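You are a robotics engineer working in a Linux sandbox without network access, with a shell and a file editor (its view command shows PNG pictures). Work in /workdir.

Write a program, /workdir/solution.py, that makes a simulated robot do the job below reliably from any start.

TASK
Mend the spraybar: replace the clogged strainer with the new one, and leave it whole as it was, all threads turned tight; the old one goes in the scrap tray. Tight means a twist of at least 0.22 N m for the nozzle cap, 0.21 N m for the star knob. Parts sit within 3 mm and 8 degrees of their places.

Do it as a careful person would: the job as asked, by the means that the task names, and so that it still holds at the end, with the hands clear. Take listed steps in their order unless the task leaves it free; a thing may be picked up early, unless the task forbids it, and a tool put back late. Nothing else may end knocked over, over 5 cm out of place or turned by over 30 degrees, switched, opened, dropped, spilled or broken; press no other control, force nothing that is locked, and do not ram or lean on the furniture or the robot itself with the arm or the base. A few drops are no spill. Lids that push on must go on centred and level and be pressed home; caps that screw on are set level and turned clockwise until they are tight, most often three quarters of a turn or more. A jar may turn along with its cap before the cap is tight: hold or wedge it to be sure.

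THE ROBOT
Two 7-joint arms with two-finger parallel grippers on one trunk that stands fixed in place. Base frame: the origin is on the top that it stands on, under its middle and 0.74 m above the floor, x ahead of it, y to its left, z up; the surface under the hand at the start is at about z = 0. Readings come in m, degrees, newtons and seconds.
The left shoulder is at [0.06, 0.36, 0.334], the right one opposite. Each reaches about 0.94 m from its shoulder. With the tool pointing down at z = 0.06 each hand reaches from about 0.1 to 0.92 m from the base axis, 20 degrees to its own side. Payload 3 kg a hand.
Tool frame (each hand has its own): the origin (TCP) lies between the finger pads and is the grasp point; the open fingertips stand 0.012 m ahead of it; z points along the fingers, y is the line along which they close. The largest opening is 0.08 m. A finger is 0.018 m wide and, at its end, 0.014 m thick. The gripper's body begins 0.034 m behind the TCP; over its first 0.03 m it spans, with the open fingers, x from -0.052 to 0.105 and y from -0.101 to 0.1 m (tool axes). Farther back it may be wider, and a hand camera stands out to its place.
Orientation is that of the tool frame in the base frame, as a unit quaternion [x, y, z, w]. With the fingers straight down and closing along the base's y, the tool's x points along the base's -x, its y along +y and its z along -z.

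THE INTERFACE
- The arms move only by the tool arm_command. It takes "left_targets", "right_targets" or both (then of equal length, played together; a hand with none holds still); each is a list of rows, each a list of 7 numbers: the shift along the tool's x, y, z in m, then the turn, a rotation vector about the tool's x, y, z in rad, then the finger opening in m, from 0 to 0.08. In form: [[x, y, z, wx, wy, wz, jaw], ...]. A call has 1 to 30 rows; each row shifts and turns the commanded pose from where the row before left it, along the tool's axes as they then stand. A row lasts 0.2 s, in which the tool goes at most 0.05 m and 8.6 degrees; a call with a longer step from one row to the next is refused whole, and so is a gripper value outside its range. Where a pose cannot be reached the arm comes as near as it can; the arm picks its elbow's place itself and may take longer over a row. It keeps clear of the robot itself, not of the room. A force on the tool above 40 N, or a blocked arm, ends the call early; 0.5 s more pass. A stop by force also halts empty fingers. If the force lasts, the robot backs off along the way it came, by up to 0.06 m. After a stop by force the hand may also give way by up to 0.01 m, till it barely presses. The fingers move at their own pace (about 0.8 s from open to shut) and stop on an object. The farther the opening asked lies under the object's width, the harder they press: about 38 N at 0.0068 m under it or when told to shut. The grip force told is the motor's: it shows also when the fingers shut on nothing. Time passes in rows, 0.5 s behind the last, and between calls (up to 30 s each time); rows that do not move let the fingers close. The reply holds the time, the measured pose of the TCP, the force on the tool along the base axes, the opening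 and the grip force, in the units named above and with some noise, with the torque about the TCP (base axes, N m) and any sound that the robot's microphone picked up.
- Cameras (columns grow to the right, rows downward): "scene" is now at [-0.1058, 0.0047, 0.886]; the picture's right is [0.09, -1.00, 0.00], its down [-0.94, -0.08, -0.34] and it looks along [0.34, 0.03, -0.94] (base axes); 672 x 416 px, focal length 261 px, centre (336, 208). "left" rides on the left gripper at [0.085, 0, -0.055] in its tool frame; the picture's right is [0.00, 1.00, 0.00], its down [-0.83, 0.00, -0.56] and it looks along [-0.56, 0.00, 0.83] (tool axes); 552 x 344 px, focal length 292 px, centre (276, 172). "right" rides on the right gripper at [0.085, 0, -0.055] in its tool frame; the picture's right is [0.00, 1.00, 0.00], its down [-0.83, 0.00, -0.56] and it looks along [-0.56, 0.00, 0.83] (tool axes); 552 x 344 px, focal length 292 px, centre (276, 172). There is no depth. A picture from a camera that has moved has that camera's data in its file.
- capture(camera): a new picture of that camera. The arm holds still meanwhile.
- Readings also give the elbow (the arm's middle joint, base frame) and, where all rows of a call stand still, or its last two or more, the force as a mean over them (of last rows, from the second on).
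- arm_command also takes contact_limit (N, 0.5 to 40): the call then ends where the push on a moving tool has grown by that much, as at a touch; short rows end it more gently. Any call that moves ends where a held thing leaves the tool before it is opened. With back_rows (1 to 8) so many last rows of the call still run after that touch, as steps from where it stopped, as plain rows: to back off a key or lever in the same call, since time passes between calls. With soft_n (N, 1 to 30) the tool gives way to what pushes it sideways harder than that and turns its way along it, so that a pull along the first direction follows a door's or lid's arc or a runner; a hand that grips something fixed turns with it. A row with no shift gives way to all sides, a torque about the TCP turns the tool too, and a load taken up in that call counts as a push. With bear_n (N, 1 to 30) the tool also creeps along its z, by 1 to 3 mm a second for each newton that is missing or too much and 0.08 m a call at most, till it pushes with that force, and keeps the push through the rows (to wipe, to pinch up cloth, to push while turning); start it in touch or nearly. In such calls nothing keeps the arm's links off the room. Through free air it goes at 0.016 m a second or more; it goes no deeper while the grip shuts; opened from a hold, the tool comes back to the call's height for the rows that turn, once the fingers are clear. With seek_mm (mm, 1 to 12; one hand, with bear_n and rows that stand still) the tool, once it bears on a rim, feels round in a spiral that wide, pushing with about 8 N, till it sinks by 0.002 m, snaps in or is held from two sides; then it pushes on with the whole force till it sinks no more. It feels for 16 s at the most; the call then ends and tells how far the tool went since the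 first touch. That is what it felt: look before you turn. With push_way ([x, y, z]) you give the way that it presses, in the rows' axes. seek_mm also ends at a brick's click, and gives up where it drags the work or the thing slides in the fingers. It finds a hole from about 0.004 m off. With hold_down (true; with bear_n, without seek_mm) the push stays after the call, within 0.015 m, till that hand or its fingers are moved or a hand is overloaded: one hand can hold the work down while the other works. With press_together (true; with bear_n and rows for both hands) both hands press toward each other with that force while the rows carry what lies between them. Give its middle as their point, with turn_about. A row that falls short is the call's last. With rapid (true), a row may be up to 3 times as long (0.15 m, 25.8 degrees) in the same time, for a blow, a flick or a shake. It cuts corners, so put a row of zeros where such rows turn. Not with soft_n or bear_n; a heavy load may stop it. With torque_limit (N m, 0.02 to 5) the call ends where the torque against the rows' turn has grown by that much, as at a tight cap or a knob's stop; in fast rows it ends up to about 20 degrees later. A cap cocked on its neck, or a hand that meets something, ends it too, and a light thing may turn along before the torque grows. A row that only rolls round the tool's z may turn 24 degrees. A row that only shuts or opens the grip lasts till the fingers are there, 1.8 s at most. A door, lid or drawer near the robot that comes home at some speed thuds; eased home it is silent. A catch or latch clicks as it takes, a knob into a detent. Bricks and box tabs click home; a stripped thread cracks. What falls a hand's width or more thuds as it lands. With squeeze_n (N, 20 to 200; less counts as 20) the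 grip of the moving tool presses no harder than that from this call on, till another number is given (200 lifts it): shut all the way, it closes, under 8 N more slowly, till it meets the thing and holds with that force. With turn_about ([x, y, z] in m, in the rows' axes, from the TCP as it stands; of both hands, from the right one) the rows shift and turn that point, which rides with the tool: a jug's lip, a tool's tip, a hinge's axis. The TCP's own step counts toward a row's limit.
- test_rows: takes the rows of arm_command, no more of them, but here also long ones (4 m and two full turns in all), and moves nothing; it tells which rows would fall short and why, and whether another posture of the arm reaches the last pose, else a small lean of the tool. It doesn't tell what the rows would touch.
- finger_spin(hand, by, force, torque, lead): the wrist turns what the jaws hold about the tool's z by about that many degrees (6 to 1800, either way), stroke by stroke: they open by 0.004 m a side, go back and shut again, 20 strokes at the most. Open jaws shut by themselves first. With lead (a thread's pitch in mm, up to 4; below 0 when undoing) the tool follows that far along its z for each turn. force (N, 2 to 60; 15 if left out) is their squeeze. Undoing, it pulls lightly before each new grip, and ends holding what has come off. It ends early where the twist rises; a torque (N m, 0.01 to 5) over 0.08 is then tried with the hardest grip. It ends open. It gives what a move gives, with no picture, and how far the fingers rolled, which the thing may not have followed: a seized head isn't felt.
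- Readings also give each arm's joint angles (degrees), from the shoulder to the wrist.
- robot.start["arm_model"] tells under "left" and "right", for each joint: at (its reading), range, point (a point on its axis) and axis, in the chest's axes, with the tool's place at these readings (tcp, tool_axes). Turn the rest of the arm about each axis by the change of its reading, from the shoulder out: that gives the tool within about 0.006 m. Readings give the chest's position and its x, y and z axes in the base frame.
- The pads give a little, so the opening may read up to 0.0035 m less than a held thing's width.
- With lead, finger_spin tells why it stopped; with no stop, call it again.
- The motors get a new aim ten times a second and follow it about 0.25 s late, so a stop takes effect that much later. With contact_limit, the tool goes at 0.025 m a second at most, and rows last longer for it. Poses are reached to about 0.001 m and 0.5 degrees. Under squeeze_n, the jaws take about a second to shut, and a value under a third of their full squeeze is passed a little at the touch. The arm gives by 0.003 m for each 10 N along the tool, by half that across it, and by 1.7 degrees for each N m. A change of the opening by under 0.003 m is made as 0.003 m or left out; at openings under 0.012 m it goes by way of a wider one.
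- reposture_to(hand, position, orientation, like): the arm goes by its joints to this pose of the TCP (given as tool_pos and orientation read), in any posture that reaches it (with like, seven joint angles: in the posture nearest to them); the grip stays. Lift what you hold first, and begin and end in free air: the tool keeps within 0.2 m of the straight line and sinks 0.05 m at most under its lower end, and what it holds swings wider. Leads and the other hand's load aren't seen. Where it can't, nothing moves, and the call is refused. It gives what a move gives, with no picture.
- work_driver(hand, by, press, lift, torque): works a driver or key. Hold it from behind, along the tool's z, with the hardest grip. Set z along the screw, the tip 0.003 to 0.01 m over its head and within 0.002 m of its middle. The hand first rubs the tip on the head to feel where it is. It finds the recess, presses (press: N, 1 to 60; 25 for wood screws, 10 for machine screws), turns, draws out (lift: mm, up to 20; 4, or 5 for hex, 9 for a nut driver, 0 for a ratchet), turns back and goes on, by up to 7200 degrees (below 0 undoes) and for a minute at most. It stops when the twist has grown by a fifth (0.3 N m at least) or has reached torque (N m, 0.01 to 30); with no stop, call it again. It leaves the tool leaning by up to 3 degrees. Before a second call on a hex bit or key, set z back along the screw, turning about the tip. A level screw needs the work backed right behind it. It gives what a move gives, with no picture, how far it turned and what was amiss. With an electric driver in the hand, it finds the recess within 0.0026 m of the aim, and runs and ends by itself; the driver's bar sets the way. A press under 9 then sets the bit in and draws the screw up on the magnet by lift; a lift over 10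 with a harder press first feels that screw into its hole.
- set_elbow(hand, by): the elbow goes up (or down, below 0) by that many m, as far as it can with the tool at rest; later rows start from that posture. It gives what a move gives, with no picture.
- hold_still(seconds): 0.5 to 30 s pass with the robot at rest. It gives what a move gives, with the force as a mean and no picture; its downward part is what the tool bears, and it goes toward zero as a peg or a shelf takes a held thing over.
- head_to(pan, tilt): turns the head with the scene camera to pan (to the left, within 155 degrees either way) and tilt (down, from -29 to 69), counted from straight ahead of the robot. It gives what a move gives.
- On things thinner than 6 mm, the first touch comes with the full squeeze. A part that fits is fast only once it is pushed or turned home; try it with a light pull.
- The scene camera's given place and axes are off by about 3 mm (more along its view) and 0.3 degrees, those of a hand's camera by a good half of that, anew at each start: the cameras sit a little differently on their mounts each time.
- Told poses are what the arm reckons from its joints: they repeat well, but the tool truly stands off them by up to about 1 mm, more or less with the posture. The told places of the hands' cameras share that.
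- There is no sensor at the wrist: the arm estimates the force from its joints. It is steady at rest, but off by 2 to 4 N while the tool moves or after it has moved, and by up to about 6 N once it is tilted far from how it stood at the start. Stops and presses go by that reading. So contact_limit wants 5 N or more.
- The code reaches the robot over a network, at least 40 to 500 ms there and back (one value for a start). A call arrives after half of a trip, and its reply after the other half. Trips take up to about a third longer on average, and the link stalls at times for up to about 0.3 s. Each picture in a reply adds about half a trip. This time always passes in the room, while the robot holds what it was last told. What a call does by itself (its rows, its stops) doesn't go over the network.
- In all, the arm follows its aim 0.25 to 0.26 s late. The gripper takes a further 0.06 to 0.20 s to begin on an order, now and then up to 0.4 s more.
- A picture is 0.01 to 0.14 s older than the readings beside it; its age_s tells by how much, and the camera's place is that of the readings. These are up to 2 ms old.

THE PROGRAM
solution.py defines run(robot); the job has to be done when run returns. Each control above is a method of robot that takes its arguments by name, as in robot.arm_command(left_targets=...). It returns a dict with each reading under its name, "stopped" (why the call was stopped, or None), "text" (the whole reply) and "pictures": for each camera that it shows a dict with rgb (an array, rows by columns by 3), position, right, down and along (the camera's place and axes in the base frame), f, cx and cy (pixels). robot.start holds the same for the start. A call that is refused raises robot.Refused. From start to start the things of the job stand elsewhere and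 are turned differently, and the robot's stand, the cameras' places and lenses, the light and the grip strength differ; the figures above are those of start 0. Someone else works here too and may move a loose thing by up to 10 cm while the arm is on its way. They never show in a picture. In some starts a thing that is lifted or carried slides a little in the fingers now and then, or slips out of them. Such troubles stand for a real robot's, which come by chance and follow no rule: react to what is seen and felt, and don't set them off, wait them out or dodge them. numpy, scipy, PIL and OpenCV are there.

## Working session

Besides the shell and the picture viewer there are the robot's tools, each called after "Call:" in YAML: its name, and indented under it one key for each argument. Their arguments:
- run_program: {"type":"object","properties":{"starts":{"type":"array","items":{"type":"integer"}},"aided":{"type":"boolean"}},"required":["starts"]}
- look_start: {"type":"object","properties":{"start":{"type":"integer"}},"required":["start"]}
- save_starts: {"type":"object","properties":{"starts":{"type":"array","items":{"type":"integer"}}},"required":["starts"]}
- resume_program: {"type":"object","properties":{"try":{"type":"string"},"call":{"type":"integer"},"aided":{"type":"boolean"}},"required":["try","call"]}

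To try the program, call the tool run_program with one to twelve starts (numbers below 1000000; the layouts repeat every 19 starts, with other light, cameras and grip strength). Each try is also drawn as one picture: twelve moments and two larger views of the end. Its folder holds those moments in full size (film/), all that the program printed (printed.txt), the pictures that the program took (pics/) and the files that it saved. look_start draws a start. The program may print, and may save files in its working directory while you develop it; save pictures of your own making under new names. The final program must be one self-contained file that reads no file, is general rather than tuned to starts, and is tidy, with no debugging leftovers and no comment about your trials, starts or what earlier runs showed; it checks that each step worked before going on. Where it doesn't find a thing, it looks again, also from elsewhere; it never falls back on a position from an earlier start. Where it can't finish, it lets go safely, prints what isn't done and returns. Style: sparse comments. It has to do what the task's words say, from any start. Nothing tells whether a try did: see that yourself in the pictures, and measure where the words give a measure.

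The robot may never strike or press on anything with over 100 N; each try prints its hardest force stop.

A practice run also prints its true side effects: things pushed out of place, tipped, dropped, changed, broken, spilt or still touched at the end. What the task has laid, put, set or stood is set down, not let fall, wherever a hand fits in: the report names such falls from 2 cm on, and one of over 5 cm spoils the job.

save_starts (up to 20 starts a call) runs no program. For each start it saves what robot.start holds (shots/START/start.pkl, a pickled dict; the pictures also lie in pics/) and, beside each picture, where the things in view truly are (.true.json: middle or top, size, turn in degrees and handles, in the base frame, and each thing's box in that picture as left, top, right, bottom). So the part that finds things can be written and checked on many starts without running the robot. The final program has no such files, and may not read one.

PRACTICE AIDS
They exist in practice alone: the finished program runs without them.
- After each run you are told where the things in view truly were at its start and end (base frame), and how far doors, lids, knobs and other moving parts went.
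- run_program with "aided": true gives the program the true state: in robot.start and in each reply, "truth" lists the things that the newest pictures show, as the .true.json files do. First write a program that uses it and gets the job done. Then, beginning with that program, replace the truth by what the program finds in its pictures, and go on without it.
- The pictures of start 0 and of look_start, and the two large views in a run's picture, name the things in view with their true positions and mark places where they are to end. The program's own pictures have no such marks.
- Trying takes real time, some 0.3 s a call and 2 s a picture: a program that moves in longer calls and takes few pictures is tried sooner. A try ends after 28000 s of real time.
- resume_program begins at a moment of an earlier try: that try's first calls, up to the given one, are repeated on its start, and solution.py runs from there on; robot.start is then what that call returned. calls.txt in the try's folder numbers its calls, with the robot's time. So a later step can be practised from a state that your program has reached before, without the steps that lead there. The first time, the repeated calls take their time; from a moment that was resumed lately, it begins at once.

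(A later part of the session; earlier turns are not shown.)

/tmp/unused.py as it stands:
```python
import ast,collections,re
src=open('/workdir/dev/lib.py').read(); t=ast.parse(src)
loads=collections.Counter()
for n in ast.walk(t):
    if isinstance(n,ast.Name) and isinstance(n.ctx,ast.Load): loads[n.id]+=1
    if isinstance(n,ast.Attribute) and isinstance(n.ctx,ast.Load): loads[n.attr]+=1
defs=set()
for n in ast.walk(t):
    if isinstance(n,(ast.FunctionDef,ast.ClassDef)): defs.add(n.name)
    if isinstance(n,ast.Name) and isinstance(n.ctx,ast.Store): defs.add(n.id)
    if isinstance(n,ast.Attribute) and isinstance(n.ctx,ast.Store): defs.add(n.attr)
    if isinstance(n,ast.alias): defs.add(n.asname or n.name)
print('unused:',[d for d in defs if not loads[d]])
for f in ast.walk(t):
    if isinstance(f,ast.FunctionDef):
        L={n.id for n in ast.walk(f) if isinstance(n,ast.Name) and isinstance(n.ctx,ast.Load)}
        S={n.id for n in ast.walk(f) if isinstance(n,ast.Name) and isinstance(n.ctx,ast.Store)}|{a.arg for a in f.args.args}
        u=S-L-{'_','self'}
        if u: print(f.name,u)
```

Call:
run_program:
  starts: [246,247,248,249,250,251,252,253,254,255,256,257]
  aided: true

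```text
start 246: the program ran to its end; ended at 1507 s after 422 calls; force stops 0; side effects: none; picture: runs/053_start246/film.png
truly, at the start (base frame, m): brass tip middle [0.26, 0.245, 0.09], turned -90.0 degrees; brass tip middle [0.26, 0.155, 0.09], turned -90.0 degrees; brass tip middle [0.26, 0.065, 0.09], turned -90.0 degrees; nozzle guard middle [0.26, 0.2, 0.089], turned -90.0 degrees; star knob middle [0.26, 0.388, 0.105], turned -90.0 degrees; star knob middle [0.26, 0.012, 0.105], turned -90.0 degrees; leaflet middle [0.458, 0.281, 0.133], turned -78.0 degrees; strainer block middle [0.25, 0.49, 0.015], turned -90.0 degrees; penetrating oil can middle [0.69, -0.35, 0.099], turned -96.0 degrees
truly, at the end (base frame, m): brass tip middle [0.26, 0.335, 0.09], turned -90.0 degrees; brass tip middle [0.26, 0.246, 0.09], turned -46.0 degrees; brass tip middle [0.26, 0.155, 0.09], turned -90.0 degrees; brass tip middle [0.26, 0.065, 0.09], turned -90.0 degrees; nozzle guard middle [0.26, 0.198, 0.089], turned -90.0 degrees; nozzle cap middle [0.26, 0.065, 0.075], turned -90.0 degrees; star knob middle [0.26, 0.388, 0.105], turned -115.0 degrees; star knob middle [0.26, 0.012, 0.105], turned 58.0 degrees; clogged strainer middle [0.285, -0.118, 0.021], turned -165.0 degrees; scrap tray top [0.26, -0.135, 0.004], turned -90.0 degrees; leaflet middle [0.458, 0.281, 0.133], turned -78.0 degrees

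start 247: the program ran to its end; ended at 1602 s after 473 calls; force stops 0; side effects: none; picture: runs/053_start247/film.png
truly, at the start (base frame, m): brass tip middle [0.21, 0.135, 0.09], turned -90.0 degrees; new strainer middle [0.202, 0.363, 0.017], turned 37.0 degrees; brass tip middle [0.21, 0.045, 0.09], turned -90.0 degrees; brass tip middle [0.21, -0.045, 0.09], turned -90.0 degrees; brass tip middle [0.21, -0.135, 0.09], turned -90.0 degrees; nozzle guard middle [0.21, 0.0, 0.089], turned -90.0 degrees; star knob middle [0.21, 0.188, 0.105], turned -90.0 degrees; star knob middle [0.21, -0.188, 0.105], turned -90.0 degrees; scrap tray top [0.21, -0.335, 0.004], turned -90.0 degrees; penetrating oil can middle [0.64, -0.55, 0.099], turned -96.0 degrees; leaflet middle [0.454, 0.014, 0.133], turned -78.0 degrees; scrap tray middle [0.21, -0.335, 0.014], turned -90.0 degrees
truly, at the end (base frame, m): brass tip middle [0.21, 0.135, 0.09], turned -90.0 degrees; brass tip middle [0.21, 0.046, 0.09], turned -84.0 degrees; brass tip middle [0.21, -0.045, 0.09], turned -90.0 degrees; brass tip middle [0.21, -0.135, 0.09], turned -90.0 degrees; nozzle guard middle [0.21, -0.001, 0.089], turned -90.0 degrees; nozzle cap middle [0.21, -0.135, 0.075], turned -90.0 degrees; star knob middle [0.21, 0.188, 0.105], turned -86.0 degrees; star knob middle [0.21, -0.188, 0.105], turned -44.0 degrees; clogged strainer middle [0.232, -0.335, 0.021], turned -59.0 degrees; scrap tray top [0.21, -0.335, 0.004], turned -90.0 degrees; leaflet middle [0.454, 0.014, 0.133], turned -78.0 degrees; strainer block middle [0.2, 0.29, 0.015], turned -90.0 degrees

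start 248: the program ran to its end; ended at 1332 s after 410 calls; force stops 0; side effects: none; picture: runs/053_start248/film.png
truly, at the start (base frame, m): brass tip middle [0.31, 0.235, 0.09], turned -90.0 degrees; new strainer middle [0.236, 0.432, 0.017], turned -127.0 degrees; brass tip middle [0.31, 0.145, 0.09], turned -90.0 degrees; brass tip middle [0.31, 0.055, 0.09], turned -90.0 degrees; brass tip middle [0.31, -0.035, 0.09], turned -90.0 degrees; nozzle guard middle [0.31, 0.1, 0.089], turned -90.0 degrees; nozzle cap middle [0.31, 0.235, 0.075], turned -90.0 degrees; nozzle cap middle [0.31, 0.145, 0.075], turned -90.0 degrees; nozzle cap middle [0.31, -0.035, 0.075], turned -90.0 degrees; star knob middle [0.31, 0.288, 0.105], turned -90.0 degrees; star knob middle [0.31, -0.088, 0.105], turned -90.0 degrees; leaflet middle [0.523, 0.137, 0.133], turned -101.0 degrees; strainer block middle [0.3, 0.39, 0.015], turned -90.0 degrees; scrap tray middle [0.31, -0.235, 0.014], turned -90.0 degrees; penetrating oil can middle [0.74, -0.45, 0.099], turned -96.0 degrees
truly, at the end (base frame, m): brass tip middle [0.31, 0.235, 0.09], turned -90.0 degrees; brass tip middle [0.311, 0.145, 0.09], turned -60.0 degrees; brass tip middle [0.31, 0.055, 0.09], turned -90.0 degrees; brass tip middle [0.31, -0.035, 0.09], turned -90.0 degrees; nozzle guard middle [0.31, 0.1, 0.089], turned -90.0 degrees; nozzle cap middle [0.31, 0.235, 0.075], turned -90.0 degrees; nozzle cap middle [0.31, 0.145, 0.075], turned 84.0 degrees; nozzle cap middle [0.31, -0.035, 0.075], turned -90.0 degrees; star knob middle [0.31, 0.288, 0.105], turned 46.0 degrees; star knob middle [0.31, -0.088, 0.105], turned -103.0 degrees; clogged strainer middle [0.334, -0.237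, 0.021], turned -121.0 degrees; scrap tray top [0.31, -0.235, 0.004], turned -90.0 degrees; leaflet middle [0.523, 0.137, 0.133], turned -101.0 degrees; strainer block middle [0.3, 0.39, 0.015], turned -90.0 degrees

start 249: the program ran to its end; ended at 1489 s after 409 calls; force stops 0; side effects: none; picture: runs/053_start249/film.png
truly, at the start (base frame, m): brass tip middle [0.31, 0.235, 0.09], turned -90.0 degrees; new strainer middle [0.268, 0.469, 0.017], turned -134.0 degrees; brass tip middle [0.31, 0.145, 0.09], turned -90.0 degrees; brass tip middle [0.31, 0.055, 0.09], turned -90.0 degrees; nozzle guard middle [0.31, 0.1, 0.089], turned -90.0 degrees; star knob middle [0.31, 0.288, 0.105], turned -90.0 degrees; star knob middle [0.31, -0.088, 0.105], turned -90.0 degrees; scrap tray top [0.31, -0.235, 0.004], turned -90.0 degrees; leaflet middle [0.529, -0.025, 0.133], turned -96.0 degrees; strainer block middle [0.3, 0.39, 0.015], turned -90.0 degrees; thread tape box middle [0.74, 0.62, 0.045], turned -86.0 degrees; penetrating oil can middle [0.74, -0.45, 0.099], turned -96.0 degrees
truly, at the end (base frame, m): brass tip middle [0.31, 0.235, 0.09], turned -90.0 degrees; brass tip middle [0.31, 0.145, 0.09], turned -64.0 degrees; brass tip middle [0.31, 0.055, 0.09], turned -90.0 degrees; brass tip middle [0.31, -0.035, 0.09], turned -90.0 degrees; nozzle guard middle [0.311, 0.1, 0.089], turned -90.0 degrees; nozzle cap middle [0.31, -0.035, 0.075], turned -90.0 degrees; star knob middle [0.31, 0.288, 0.105], turned 7.0 degrees; star knob middle [0.31, -0.088, 0.105], turned -169.0 degrees; clogged strainer middle [0.334, -0.232, 0.021], turned -120.0 degrees; scrap tray top [0.31, -0.235, 0.004], turned -90.0 degrees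; leaflet middle [0.529, -0.025, 0.133], turned -96.0 degrees; strainer block middle [0.3, 0.39, 0.015], turned -90.0 degrees

start 250: the program ran to its end; ended at 1784 s after 433 calls; force stops 0; side effects: none; picture: runs/053_start250/film.png
truly, at the start (base frame, m): brass tip middle [0.21, 0.185, 0.09], turned -90.0 degrees; new strainer middle [0.108, 0.195, 0.017], turned 68.0 degrees; brass tip middle [0.21, 0.095, 0.09], turned -90.0 degrees; brass tip middle [0.21, 0.005, 0.09], turned -90.0 degrees; brass tip middle [0.21, -0.085, 0.09], turned -90.0 degrees; nozzle guard middle [0.21, 0.05, 0.089], turned -90.0 degrees; star knob middle [0.21, 0.238, 0.105], turned -90.0 degrees; star knob middle [0.21, -0.138, 0.105], turned -90.0 degrees; scrap tray top [0.21, -0.285, 0.004], turned -90.0 degrees; penetrating oil can middle [0.64, -0.5, 0.099], turned -96.0 degrees; thread tape box middle [0.64, 0.57, 0.045], turned -86.0 degrees; leaflet middle [0.503, -0.023, 0.133], turned -90.0 degrees
truly, at the end (base frame, m): brass tip middle [0.21, 0.185, 0.09], turned -90.0 degrees; brass tip middle [0.209, 0.095, 0.09], turned -93.0 degrees; brass tip middle [0.21, 0.005, 0.09], turned -90.0 degrees; brass tip middle [0.21, -0.085, 0.09], turned -90.0 degrees; nozzle guard middle [0.21, 0.049, 0.089], turned -90.0 degrees; nozzle cap middle [0.21, -0.085, 0.075], turned -90.0 degrees; star knob middle [0.21, 0.238, 0.105], turned 18.0 degrees; star knob middle [0.21, -0.138, 0.105], turned -87.0 degrees; clogged strainer middle [0.236, -0.287, 0.021], turned 180.0 degrees; scrap tray top [0.21, -0.285, 0.004], turned -90.0 degrees; leaflet middle [0.503, -0.023, 0.133], turned -90.0 degrees; strainer block middle [0.2, 0.34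, 0.015], turned -90.0 degrees

start 251: the program ran to its end; ended at 1460 s after 410 calls; force stops 0; side effects: none; picture: runs/053_start251/film.png
truly, at the start (base frame, m): new strainer middle [0.21, 0.078, 0.017], turned 91.0 degrees; brass tip middle [0.31, 0.145, 0.09], turned -90.0 degrees; brass tip middle [0.31, 0.055, 0.09], turned -90.0 degrees; brass tip middle [0.31, -0.035, 0.09], turned -90.0 degrees; nozzle guard middle [0.31, 0.1, 0.089], turned -90.0 degrees; star knob middle [0.31, 0.288, 0.105], turned -90.0 degrees; star knob middle [0.31, -0.088, 0.105], turned -90.0 degrees; scrap tray top [0.31, -0.235, 0.004], turned -90.0 degrees; strainer block middle [0.3, 0.39, 0.015], turned -90.0 degrees; leaflet middle [0.634, 0.126, 0.133], turned -71.0 degrees; penetrating oil can middle [0.74, -0.45, 0.099], turned -96.0 degrees; thread tape box middle [0.74, 0.62, 0.045], turned -86.0 degrees
truly, at the end (base frame, m): brass tip middle [0.31, 0.145, 0.09], turned -63.0 degrees; brass tip middle [0.31, 0.055, 0.09], turned -90.0 degrees; brass tip middle [0.31, -0.035, 0.09], turned -90.0 degrees; nozzle guard middle [0.31, 0.101, 0.089], turned -90.0 degrees; nozzle cap middle [0.31, -0.035, 0.075], turned -90.0 degrees; star knob middle [0.31, 0.288, 0.105], turned 44.0 degrees; star knob middle [0.31, -0.088, 0.105], turned -130.0 degrees; clogged strainer middle [0.337, -0.236, 0.021], turned -120.0 degrees; scrap tray top [0.31, -0.235, 0.004], turned -90.0 degrees; leaflet middle [0.634, 0.126, 0.133], turned -71.0 degrees; strainer block middle [0.3, 0.39, 0.015], turned -90.0 degrees

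start 252: the program ran to its end; ended at 1826 s after 467 calls; force stops 0; side effects: none; picture: runs/053_start252/film.png
truly, at the start (base frame, m): brass tip middle [0.21, 0.185, 0.09], turned -90.0 degrees; new strainer middle [0.183, 0.314, 0.017], turned 159.0 degrees; brass tip middle [0.21, 0.095, 0.09], turned -90.0 degrees; brass tip middle [0.21, 0.005, 0.09], turned -90.0 degrees; brass tip middle [0.21, -0.085, 0.09], turned -90.0 degrees; nozzle guard middle [0.21, 0.05, 0.089], turned -90.0 degrees; nozzle cap middle [0.21, 0.185, 0.075], turned -90.0 degrees; nozzle cap middle [0.21, 0.095, 0.075], turned -90.0 degrees; nozzle cap middle [0.21, 0.005, 0.075], turned -90.0 degrees; nozzle cap middle [0.21, -0.085, 0.075], turned -90.0 degrees; star knob middle [0.21, 0.238, 0.105], turned -90.0 degrees; star knob middle [0.21, -0.138, 0.105], turned -90.0 degrees; penetrating oil can middle [0.64, -0.5, 0.099], turned -96.0 degrees; leaflet middle [0.454, 0.132, 0.133], turned -99.0 degrees; thread tape box middle [0.64, 0.57, 0.045], turned -86.0 degrees
truly, at the end (base frame, m): brass tip middle [0.21, 0.185, 0.09], turned -90.0 degrees; brass tip middle [0.21, 0.096, 0.09], turned -170.0 degrees; brass tip middle [0.21, 0.005, 0.09], turned -90.0 degrees; brass tip middle [0.21, -0.085, 0.09], turned -90.0 degrees; nozzle guard middle [0.209, 0.05, 0.089], turned -90.0 degrees; nozzle cap middle [0.21, 0.185, 0.075], turned -90.0 degrees; nozzle cap middle [0.21, 0.095, 0.075], turned 55.0 degrees; nozzle cap middle [0.21, 0.005, 0.075], turned -90.0 degrees; nozzle cap middle [0.21, -0.085, 0.075], turned -90.0 degrees; star knob middle [0.21, 0.238, 0.105], turned 125.0 degrees; star knob middle [0.21, -0.138, 0.105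], turned -80.0 degrees; clogged strainer middle [0.236, -0.287, 0.021], turned -180.0 degrees; scrap tray top [0.21, -0.285, 0.004], turned -90.0 degrees; leaflet middle [0.454, 0.132, 0.133], turned -99.0 degrees; strainer block middle [0.196, 0.373, 0.015], turned -70.0 degrees

start 253: the program ran to its end; ended at 1346 s after 409 calls; force stops 0; side effects: none; picture: runs/053_start253/film.png
truly, at the start (base frame, m): brass tip middle [0.31, 0.235, 0.09], turned -90.0 degrees; new strainer middle [0.245, 0.282, 0.017], turned -50.0 degrees; brass tip middle [0.31, 0.145, 0.09], turned -90.0 degrees; brass tip middle [0.31, 0.055, 0.09], turned -90.0 degrees; brass tip middle [0.31, -0.035, 0.09], turned -90.0 degrees; nozzle guard middle [0.31, 0.1, 0.089], turned -90.0 degrees; star knob middle [0.31, 0.288, 0.105], turned -90.0 degrees; star knob middle [0.31, -0.088, 0.105], turned -90.0 degrees; scrap tray top [0.31, -0.235, 0.004], turned -90.0 degrees; strainer block middle [0.3, 0.39, 0.015], turned -90.0 degrees; thread tape box middle [0.74, 0.62, 0.045], turned -86.0 degrees; leaflet middle [0.502, 0.078, 0.133], turned -85.0 degrees; penetrating oil can middle [0.74, -0.45, 0.099], turned -96.0 degrees
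truly, at the end (base frame, m): brass tip middle [0.31, 0.235, 0.09], turned -90.0 degrees; brass tip middle [0.31, 0.145, 0.09], turned -89.0 degrees; brass tip middle [0.31, 0.055, 0.09], turned -90.0 degrees; brass tip middle [0.31, -0.035, 0.09], turned -90.0 degrees; nozzle guard middle [0.31, 0.099, 0.089], turned -90.0 degrees; nozzle cap middle [0.31, 0.055, 0.075], turned -90.0 degrees; nozzle cap middle [0.31, -0.035, 0.075], turned -90.0 degrees; star knob middle [0.31, 0.288, 0.105], turned 38.0 degrees; star knob middle [0.31, -0.088, 0.105], turned -33.0 degrees; clogged strainer middle [0.336, -0.234, 0.021], turned -120.0 degrees; scrap tray top [0.31, -0.235, 0.004], turned -90.0 degrees; leaflet middle [0.502, 0.078, 0.133], turned -85.0 degrees; strainer block middle [0.3, 0.39, 0.015], turned -90.0 degrees

start 254: the program ran to its end; ended at 1372 s after 398 calls; force stops 0; side effects: none; picture: runs/053_start254/film.png
truly, at the start (base frame, m): brass tip middle [0.26, 0.235, 0.09], turned -90.0 degrees; new strainer middle [0.333, 0.275, 0.017], turned -50.0 degrees; brass tip middle [0.26, 0.145, 0.09], turned -90.0 degrees; brass tip middle [0.26, 0.055, 0.09], turned -90.0 degrees; brass tip middle [0.26, -0.035, 0.09], turned -90.0 degrees; nozzle guard middle [0.26, 0.1, 0.089], turned -90.0 degrees; nozzle cap middle [0.26, 0.235, 0.075], turned -90.0 degrees; nozzle cap middle [0.26, 0.145, 0.075], turned -90.0 degrees; nozzle cap middle [0.26, 0.055, 0.075], turned -90.0 degrees; nozzle cap middle [0.26, -0.035, 0.075], turned -90.0 degrees; star knob middle [0.26, 0.288, 0.105], turned -90.0 degrees; star knob middle [0.26, -0.088, 0.105], turned -90.0 degrees; leaflet middle [0.583, 0.173, 0.133], turned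 -102.0 degrees; thread tape box middle [0.69, 0.62, 0.045], turned -86.0 degrees; strainer block middle [0.25, 0.39, 0.015], turned -90.0 degrees
truly, at the end (base frame, m): brass tip middle [0.26, 0.235, 0.09], turned -90.0 degrees; brass tip middle [0.26, 0.145, 0.09], turned -167.0 degrees; brass tip middle [0.26, 0.055, 0.09], turned -90.0 degrees; brass tip middle [0.26, -0.035, 0.09], turned -90.0 degrees; nozzle guard middle [0.26, 0.099, 0.089], turned -90.0 degrees; nozzle cap middle [0.26, 0.235, 0.075], turned -90.0 degrees; nozzle cap middle [0.26, 0.145, 0.075], turned 76.0 degrees; nozzle cap middle [0.26, 0.055, 0.075], turned -90.0 degrees; nozzle cap middle [0.26, -0.035, 0.075], turned -90.0 degrees; star knob middle [0.26, 0.288, 0.105], turned -90.0 degrees; star knob middle [0.26, -0.088, 0.105], turned -32.0 degrees; clogged strainer middle [0.261, -0.235, 0.021], turned -105.0 degrees; scrap tray top [0.26, -0.235, 0.004], turned -90.0 degrees; leaflet middle [0.583, 0.173, 0.133], turned -102.0 degrees; strainer block middle [0.25, 0.39, 0.015], turned -90.0 degrees

start 255: the program ran to its end; ended at 1472 s after 401 calls; force stops 0; side effects: none; picture: runs/053_start255/film.png
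truly, at the start (base frame, m): new strainer middle [0.371, 0.382, 0.017], turned 5.0 degrees; brass tip middle [0.31, 0.195, 0.09], turned -90.0 degrees; brass tip middle [0.31, 0.105, 0.09], turned -90.0 degrees; brass tip middle [0.31, 0.015, 0.09], turned -90.0 degrees; nozzle guard middle [0.31, 0.15, 0.089], turned -90.0 degrees; star knob middle [0.31, 0.338, 0.105], turned -90.0 degrees; star knob middle [0.31, -0.038, 0.105], turned -90.0 degrees; scrap tray top [0.31, -0.185, 0.004], turned -90.0 degrees; leaflet middle [0.591, 0.129, 0.133], turned -77.0 degrees; strainer block middle [0.3, 0.44, 0.015], turned -90.0 degrees; scrap tray middle [0.31, -0.185, 0.014], turned -90.0 degrees
truly, at the end (base frame, m): brass tip middle [0.311, 0.195, 0.09], turned 55.0 degrees; brass tip middle [0.31, 0.105, 0.09], turned -90.0 degrees; brass tip middle [0.31, 0.015, 0.09], turned -90.0 degrees; nozzle guard middle [0.311, 0.149, 0.089], turned -90.0 degrees; nozzle cap middle [0.31, 0.015, 0.075], turned -90.0 degrees; star knob middle [0.31, 0.338, 0.105], turned 35.0 degrees; star knob middle [0.31, -0.038, 0.105], turned -67.0 degrees; clogged strainer middle [0.334, -0.168, 0.021], turned -91.0 degrees; scrap tray top [0.31, -0.185, 0.004], turned -90.0 degrees; leaflet middle [0.591, 0.129, 0.133], turned -77.0 degrees; strainer block middle [0.3, 0.44, 0.015], turned -90.0 degrees

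start 256: the program ran to its end; ended at 1432 s after 417 calls; force stops 0; side effects: none; picture: runs/053_start256/film.png
truly, at the start (base frame, m): brass tip middle [0.26, 0.235, 0.09], turned -90.0 degrees; new strainer middle [0.317, 0.233, 0.017], turned 122.0 degrees; brass tip middle [0.26, 0.145, 0.09], turned -90.0 degrees; brass tip middle [0.26, 0.055, 0.09], turned -90.0 degrees; brass tip middle [0.26, -0.035, 0.09], turned -90.0 degrees; nozzle guard middle [0.26, 0.1, 0.089], turned -90.0 degrees; star knob middle [0.26, 0.288, 0.105], turned -90.0 degrees; star knob middle [0.26, -0.088, 0.105], turned -90.0 degrees; leaflet middle [0.566, 0.099, 0.133], turned -107.0 degrees
truly, at the end (base frame, m): brass tip middle [0.26, 0.235, 0.09], turned -90.0 degrees; brass tip middle [0.261, 0.145, 0.09], turned -90.0 degrees; brass tip middle [0.26, 0.055, 0.09], turned -90.0 degrees; brass tip middle [0.26, -0.035, 0.09], turned -90.0 degrees; nozzle guard middle [0.261, 0.1, 0.089], turned -90.0 degrees; nozzle cap middle [0.26, 0.055, 0.075], turned -90.0 degrees; nozzle cap middle [0.26, -0.035, 0.075], turned -90.0 degrees; star knob middle [0.26, 0.288, 0.105], turned 37.0 degrees; star knob middle [0.26, -0.088, 0.105], turned -46.0 degrees; clogged strainer middle [0.257, -0.235, 0.021], turned -105.0 degrees; leaflet middle [0.566, 0.099, 0.133], turned -107.0 degrees

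start 257: the program ran to its end; ended at 1482 s after 445 calls; force stops 0; side effects: none; picture: runs/053_start257/film.png
truly, at the start (base frame, m): brass tip middle [0.26, 0.235, 0.09], turned -90.0 degrees; new strainer middle [0.223, 0.265, 0.017], turned 150.0 degrees; brass tip middle [0.26, 0.145, 0.09], turned -90.0 degrees; brass tip middle [0.26, 0.055, 0.09], turned -90.0 degrees; brass tip middle [0.26, -0.035, 0.09], turned -90.0 degrees; nozzle guard middle [0.26, 0.1, 0.089], turned -90.0 degrees; star knob middle [0.26, 0.288, 0.105], turned -90.0 degrees; star knob middle [0.26, -0.088, 0.105], turned -90.0 degrees; leaflet middle [0.573, 0.162, 0.133], turned -107.0 degrees; strainer block middle [0.25, 0.39, 0.015], turned -90.0 degrees; penetrating oil can middle [0.69, -0.45, 0.099], turned -96.0 degrees
truly, at the end (base frame, m): brass tip middle [0.26, 0.235, 0.09], turned -90.0 degrees; brass tip middle [0.26, 0.146, 0.09], turned -7.0 degrees; brass tip middle [0.26, 0.055, 0.09], turned -90.0 degrees; brass tip middle [0.26, -0.035, 0.09], turned -90.0 degrees; nozzle guard middle [0.26, 0.099, 0.089], turned -90.0 degrees; nozzle cap middle [0.26, -0.035, 0.075], turned -90.0 degrees; star knob middle [0.26, 0.288, 0.105], turned -10.0 degrees; star knob middle [0.26, -0.088, 0.105], turned -60.0 degrees; clogged strainer middle [0.26, -0.235, 0.021], turned -105.0 degrees; scrap tray top [0.26, -0.235, 0.004], turned -90.0 degrees; leaflet middle [0.573, 0.162, 0.133], turned -107.0 degrees; strainer block middle [0.25, 0.39, 0.015], turned -90.0 degrees
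```

```bash
cd /workdir; cat /tmp/odd.sh; sh /tmp/odd.sh runs/053_* 2>&1 | cut -c1-170 | head -70
```

```text
for r in "$@"; do echo "=== $r"; grep -a "!\|False\|None\|PRINT\|FAILED\|TIGHT\|relay\|lowered\|TROUBLE\|DROPPED\|Error" runs/$r/log.txt | grep -v "spot new strainer False\|short by -\?[0-4]\.[0-9]$" | sed 's/  */ /g; s/\[ /[/g; s/ \]/]/g; s/the commanded pose.*//' | uniq -f2 -c | sed 's/^ *1 //' | cut -c1-170; done
=== runs/053_start246
grep: runs/runs/053_start246/log.txt: No such file or directory
=== runs/053_start247
grep: runs/runs/053_start247/log.txt: No such file or directory
=== runs/053_start248
grep: runs/runs/053_start248/log.txt: No such file or directory
=== runs/053_start249
grep: runs/runs/053_start249/log.txt: No such file or directory
=== runs/053_start250
grep: runs/runs/053_start250/log.txt: No such file or directory
=== runs/053_start251
grep: runs/runs/053_start251/log.txt: No such file or directory
=== runs/053_start252
grep: runs/runs/053_start252/log.txt: No such file or directory
=== runs/053_start253
grep: runs/runs/053_start253/log.txt: No such file or directory
=== runs/053_start254
grep: runs/runs/053_start254/log.txt: No such file or directory
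=== runs/053_start255
grep: runs/runs/053_start255/log.txt: No such file or directory
=== runs/053_start256
grep: runs/runs/053_start256/log.txt: No such file or directory
=== runs/053_start257
grep: runs/runs/053_start257/log.txt: No such file or directory
```

```bash
cd /workdir; sh /tmp/odd.sh $(cd runs; ls -d 053_*) 2>&1 | cut -c1-160 | head -70; grep -a "spot block" runs/053_start252/log.txt | head -2 | cut -c1-100
```

```text
=== 053_start246
[268 878] lowered new strainer short by 6.9
=== 053_start247
[273 812] hover tip ('r [0.256 -0.034 0.052] yaw 17 tilt 35 roll -0', 'jaw 0.019', 'TIGHT', 'relay')
=== 053_start248
=== 053_start249
[392 1291] ! follow seat ['the left tool went since the first touch: [-0.0005, 0.0004, -0.0002]']
=== 053_start250
=== 053_start251
=== 053_start252
[257 958] hover new strainer ('r [0.191 0.304 0.07] yaw 130 tilt -21 roll 0', 'jaw 0.028', 'TIGHT', 'relay')
=== 053_start253
=== 053_start254
=== 053_start255
=== 053_start256
=== 053_start257
[251 750] hover new strainer ('r [0.213 0.265 0.072] yaw 180 tilt 8 roll 0', 'jaw 0.028', 'TIGHT', 'relay')
[254 752] ! follow move ['stopped in row 3 (right hand): the force on the tool changed by as much as was asked; the ']
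      2 [258 754] hover new strainer None
[16   27] spot block True [0.196 0.373 0.   ] 
```

```bash
cd /workdir; ls; ls dev; cat dev/build.sh; wc -l dev/*.py; awk 'length>120 {print FILENAME": "FNR}' dev/lib.py; python /tmp/unused.py
```

```text
dev
pics
runs
shots
solution.py
start0
arm.py
build.sh
fake.py
find.py
grip.py
job.py
kin.py
layouts.py
lib.py
log.py
mont.py
ortho.py
ov.py
parts.py
room.py
view.py
x_drop.py
x_guard.py
x_res.py
cd /workdir/dev && cat kin.py view.py arm.py parts.py find.py room.py grip.py job.py > lib.py && cp lib.py ../solution.py
[ "$1" = final ] || cat log.py $1 >> ../solution.py
python -m pyflakes lib.py 2>/dev/null; python -c "import lib"
   146 dev/arm.py
    86 dev/fake.py
   273 dev/find.py
   102 dev/grip.py
   801 dev/job.py
   130 dev/kin.py
    12 dev/layouts.py
  1823 dev/lib.py
   117 dev/log.py
    11 dev/mont.py
    17 dev/ortho.py
    16 dev/ov.py
   132 dev/parts.py
   157 dev/room.py
    82 dev/view.py
    10 dev/x_drop.py
     5 dev/x_guard.py
     2 dev/x_res.py
  3922 total
unused: ['_', '__init__']
```

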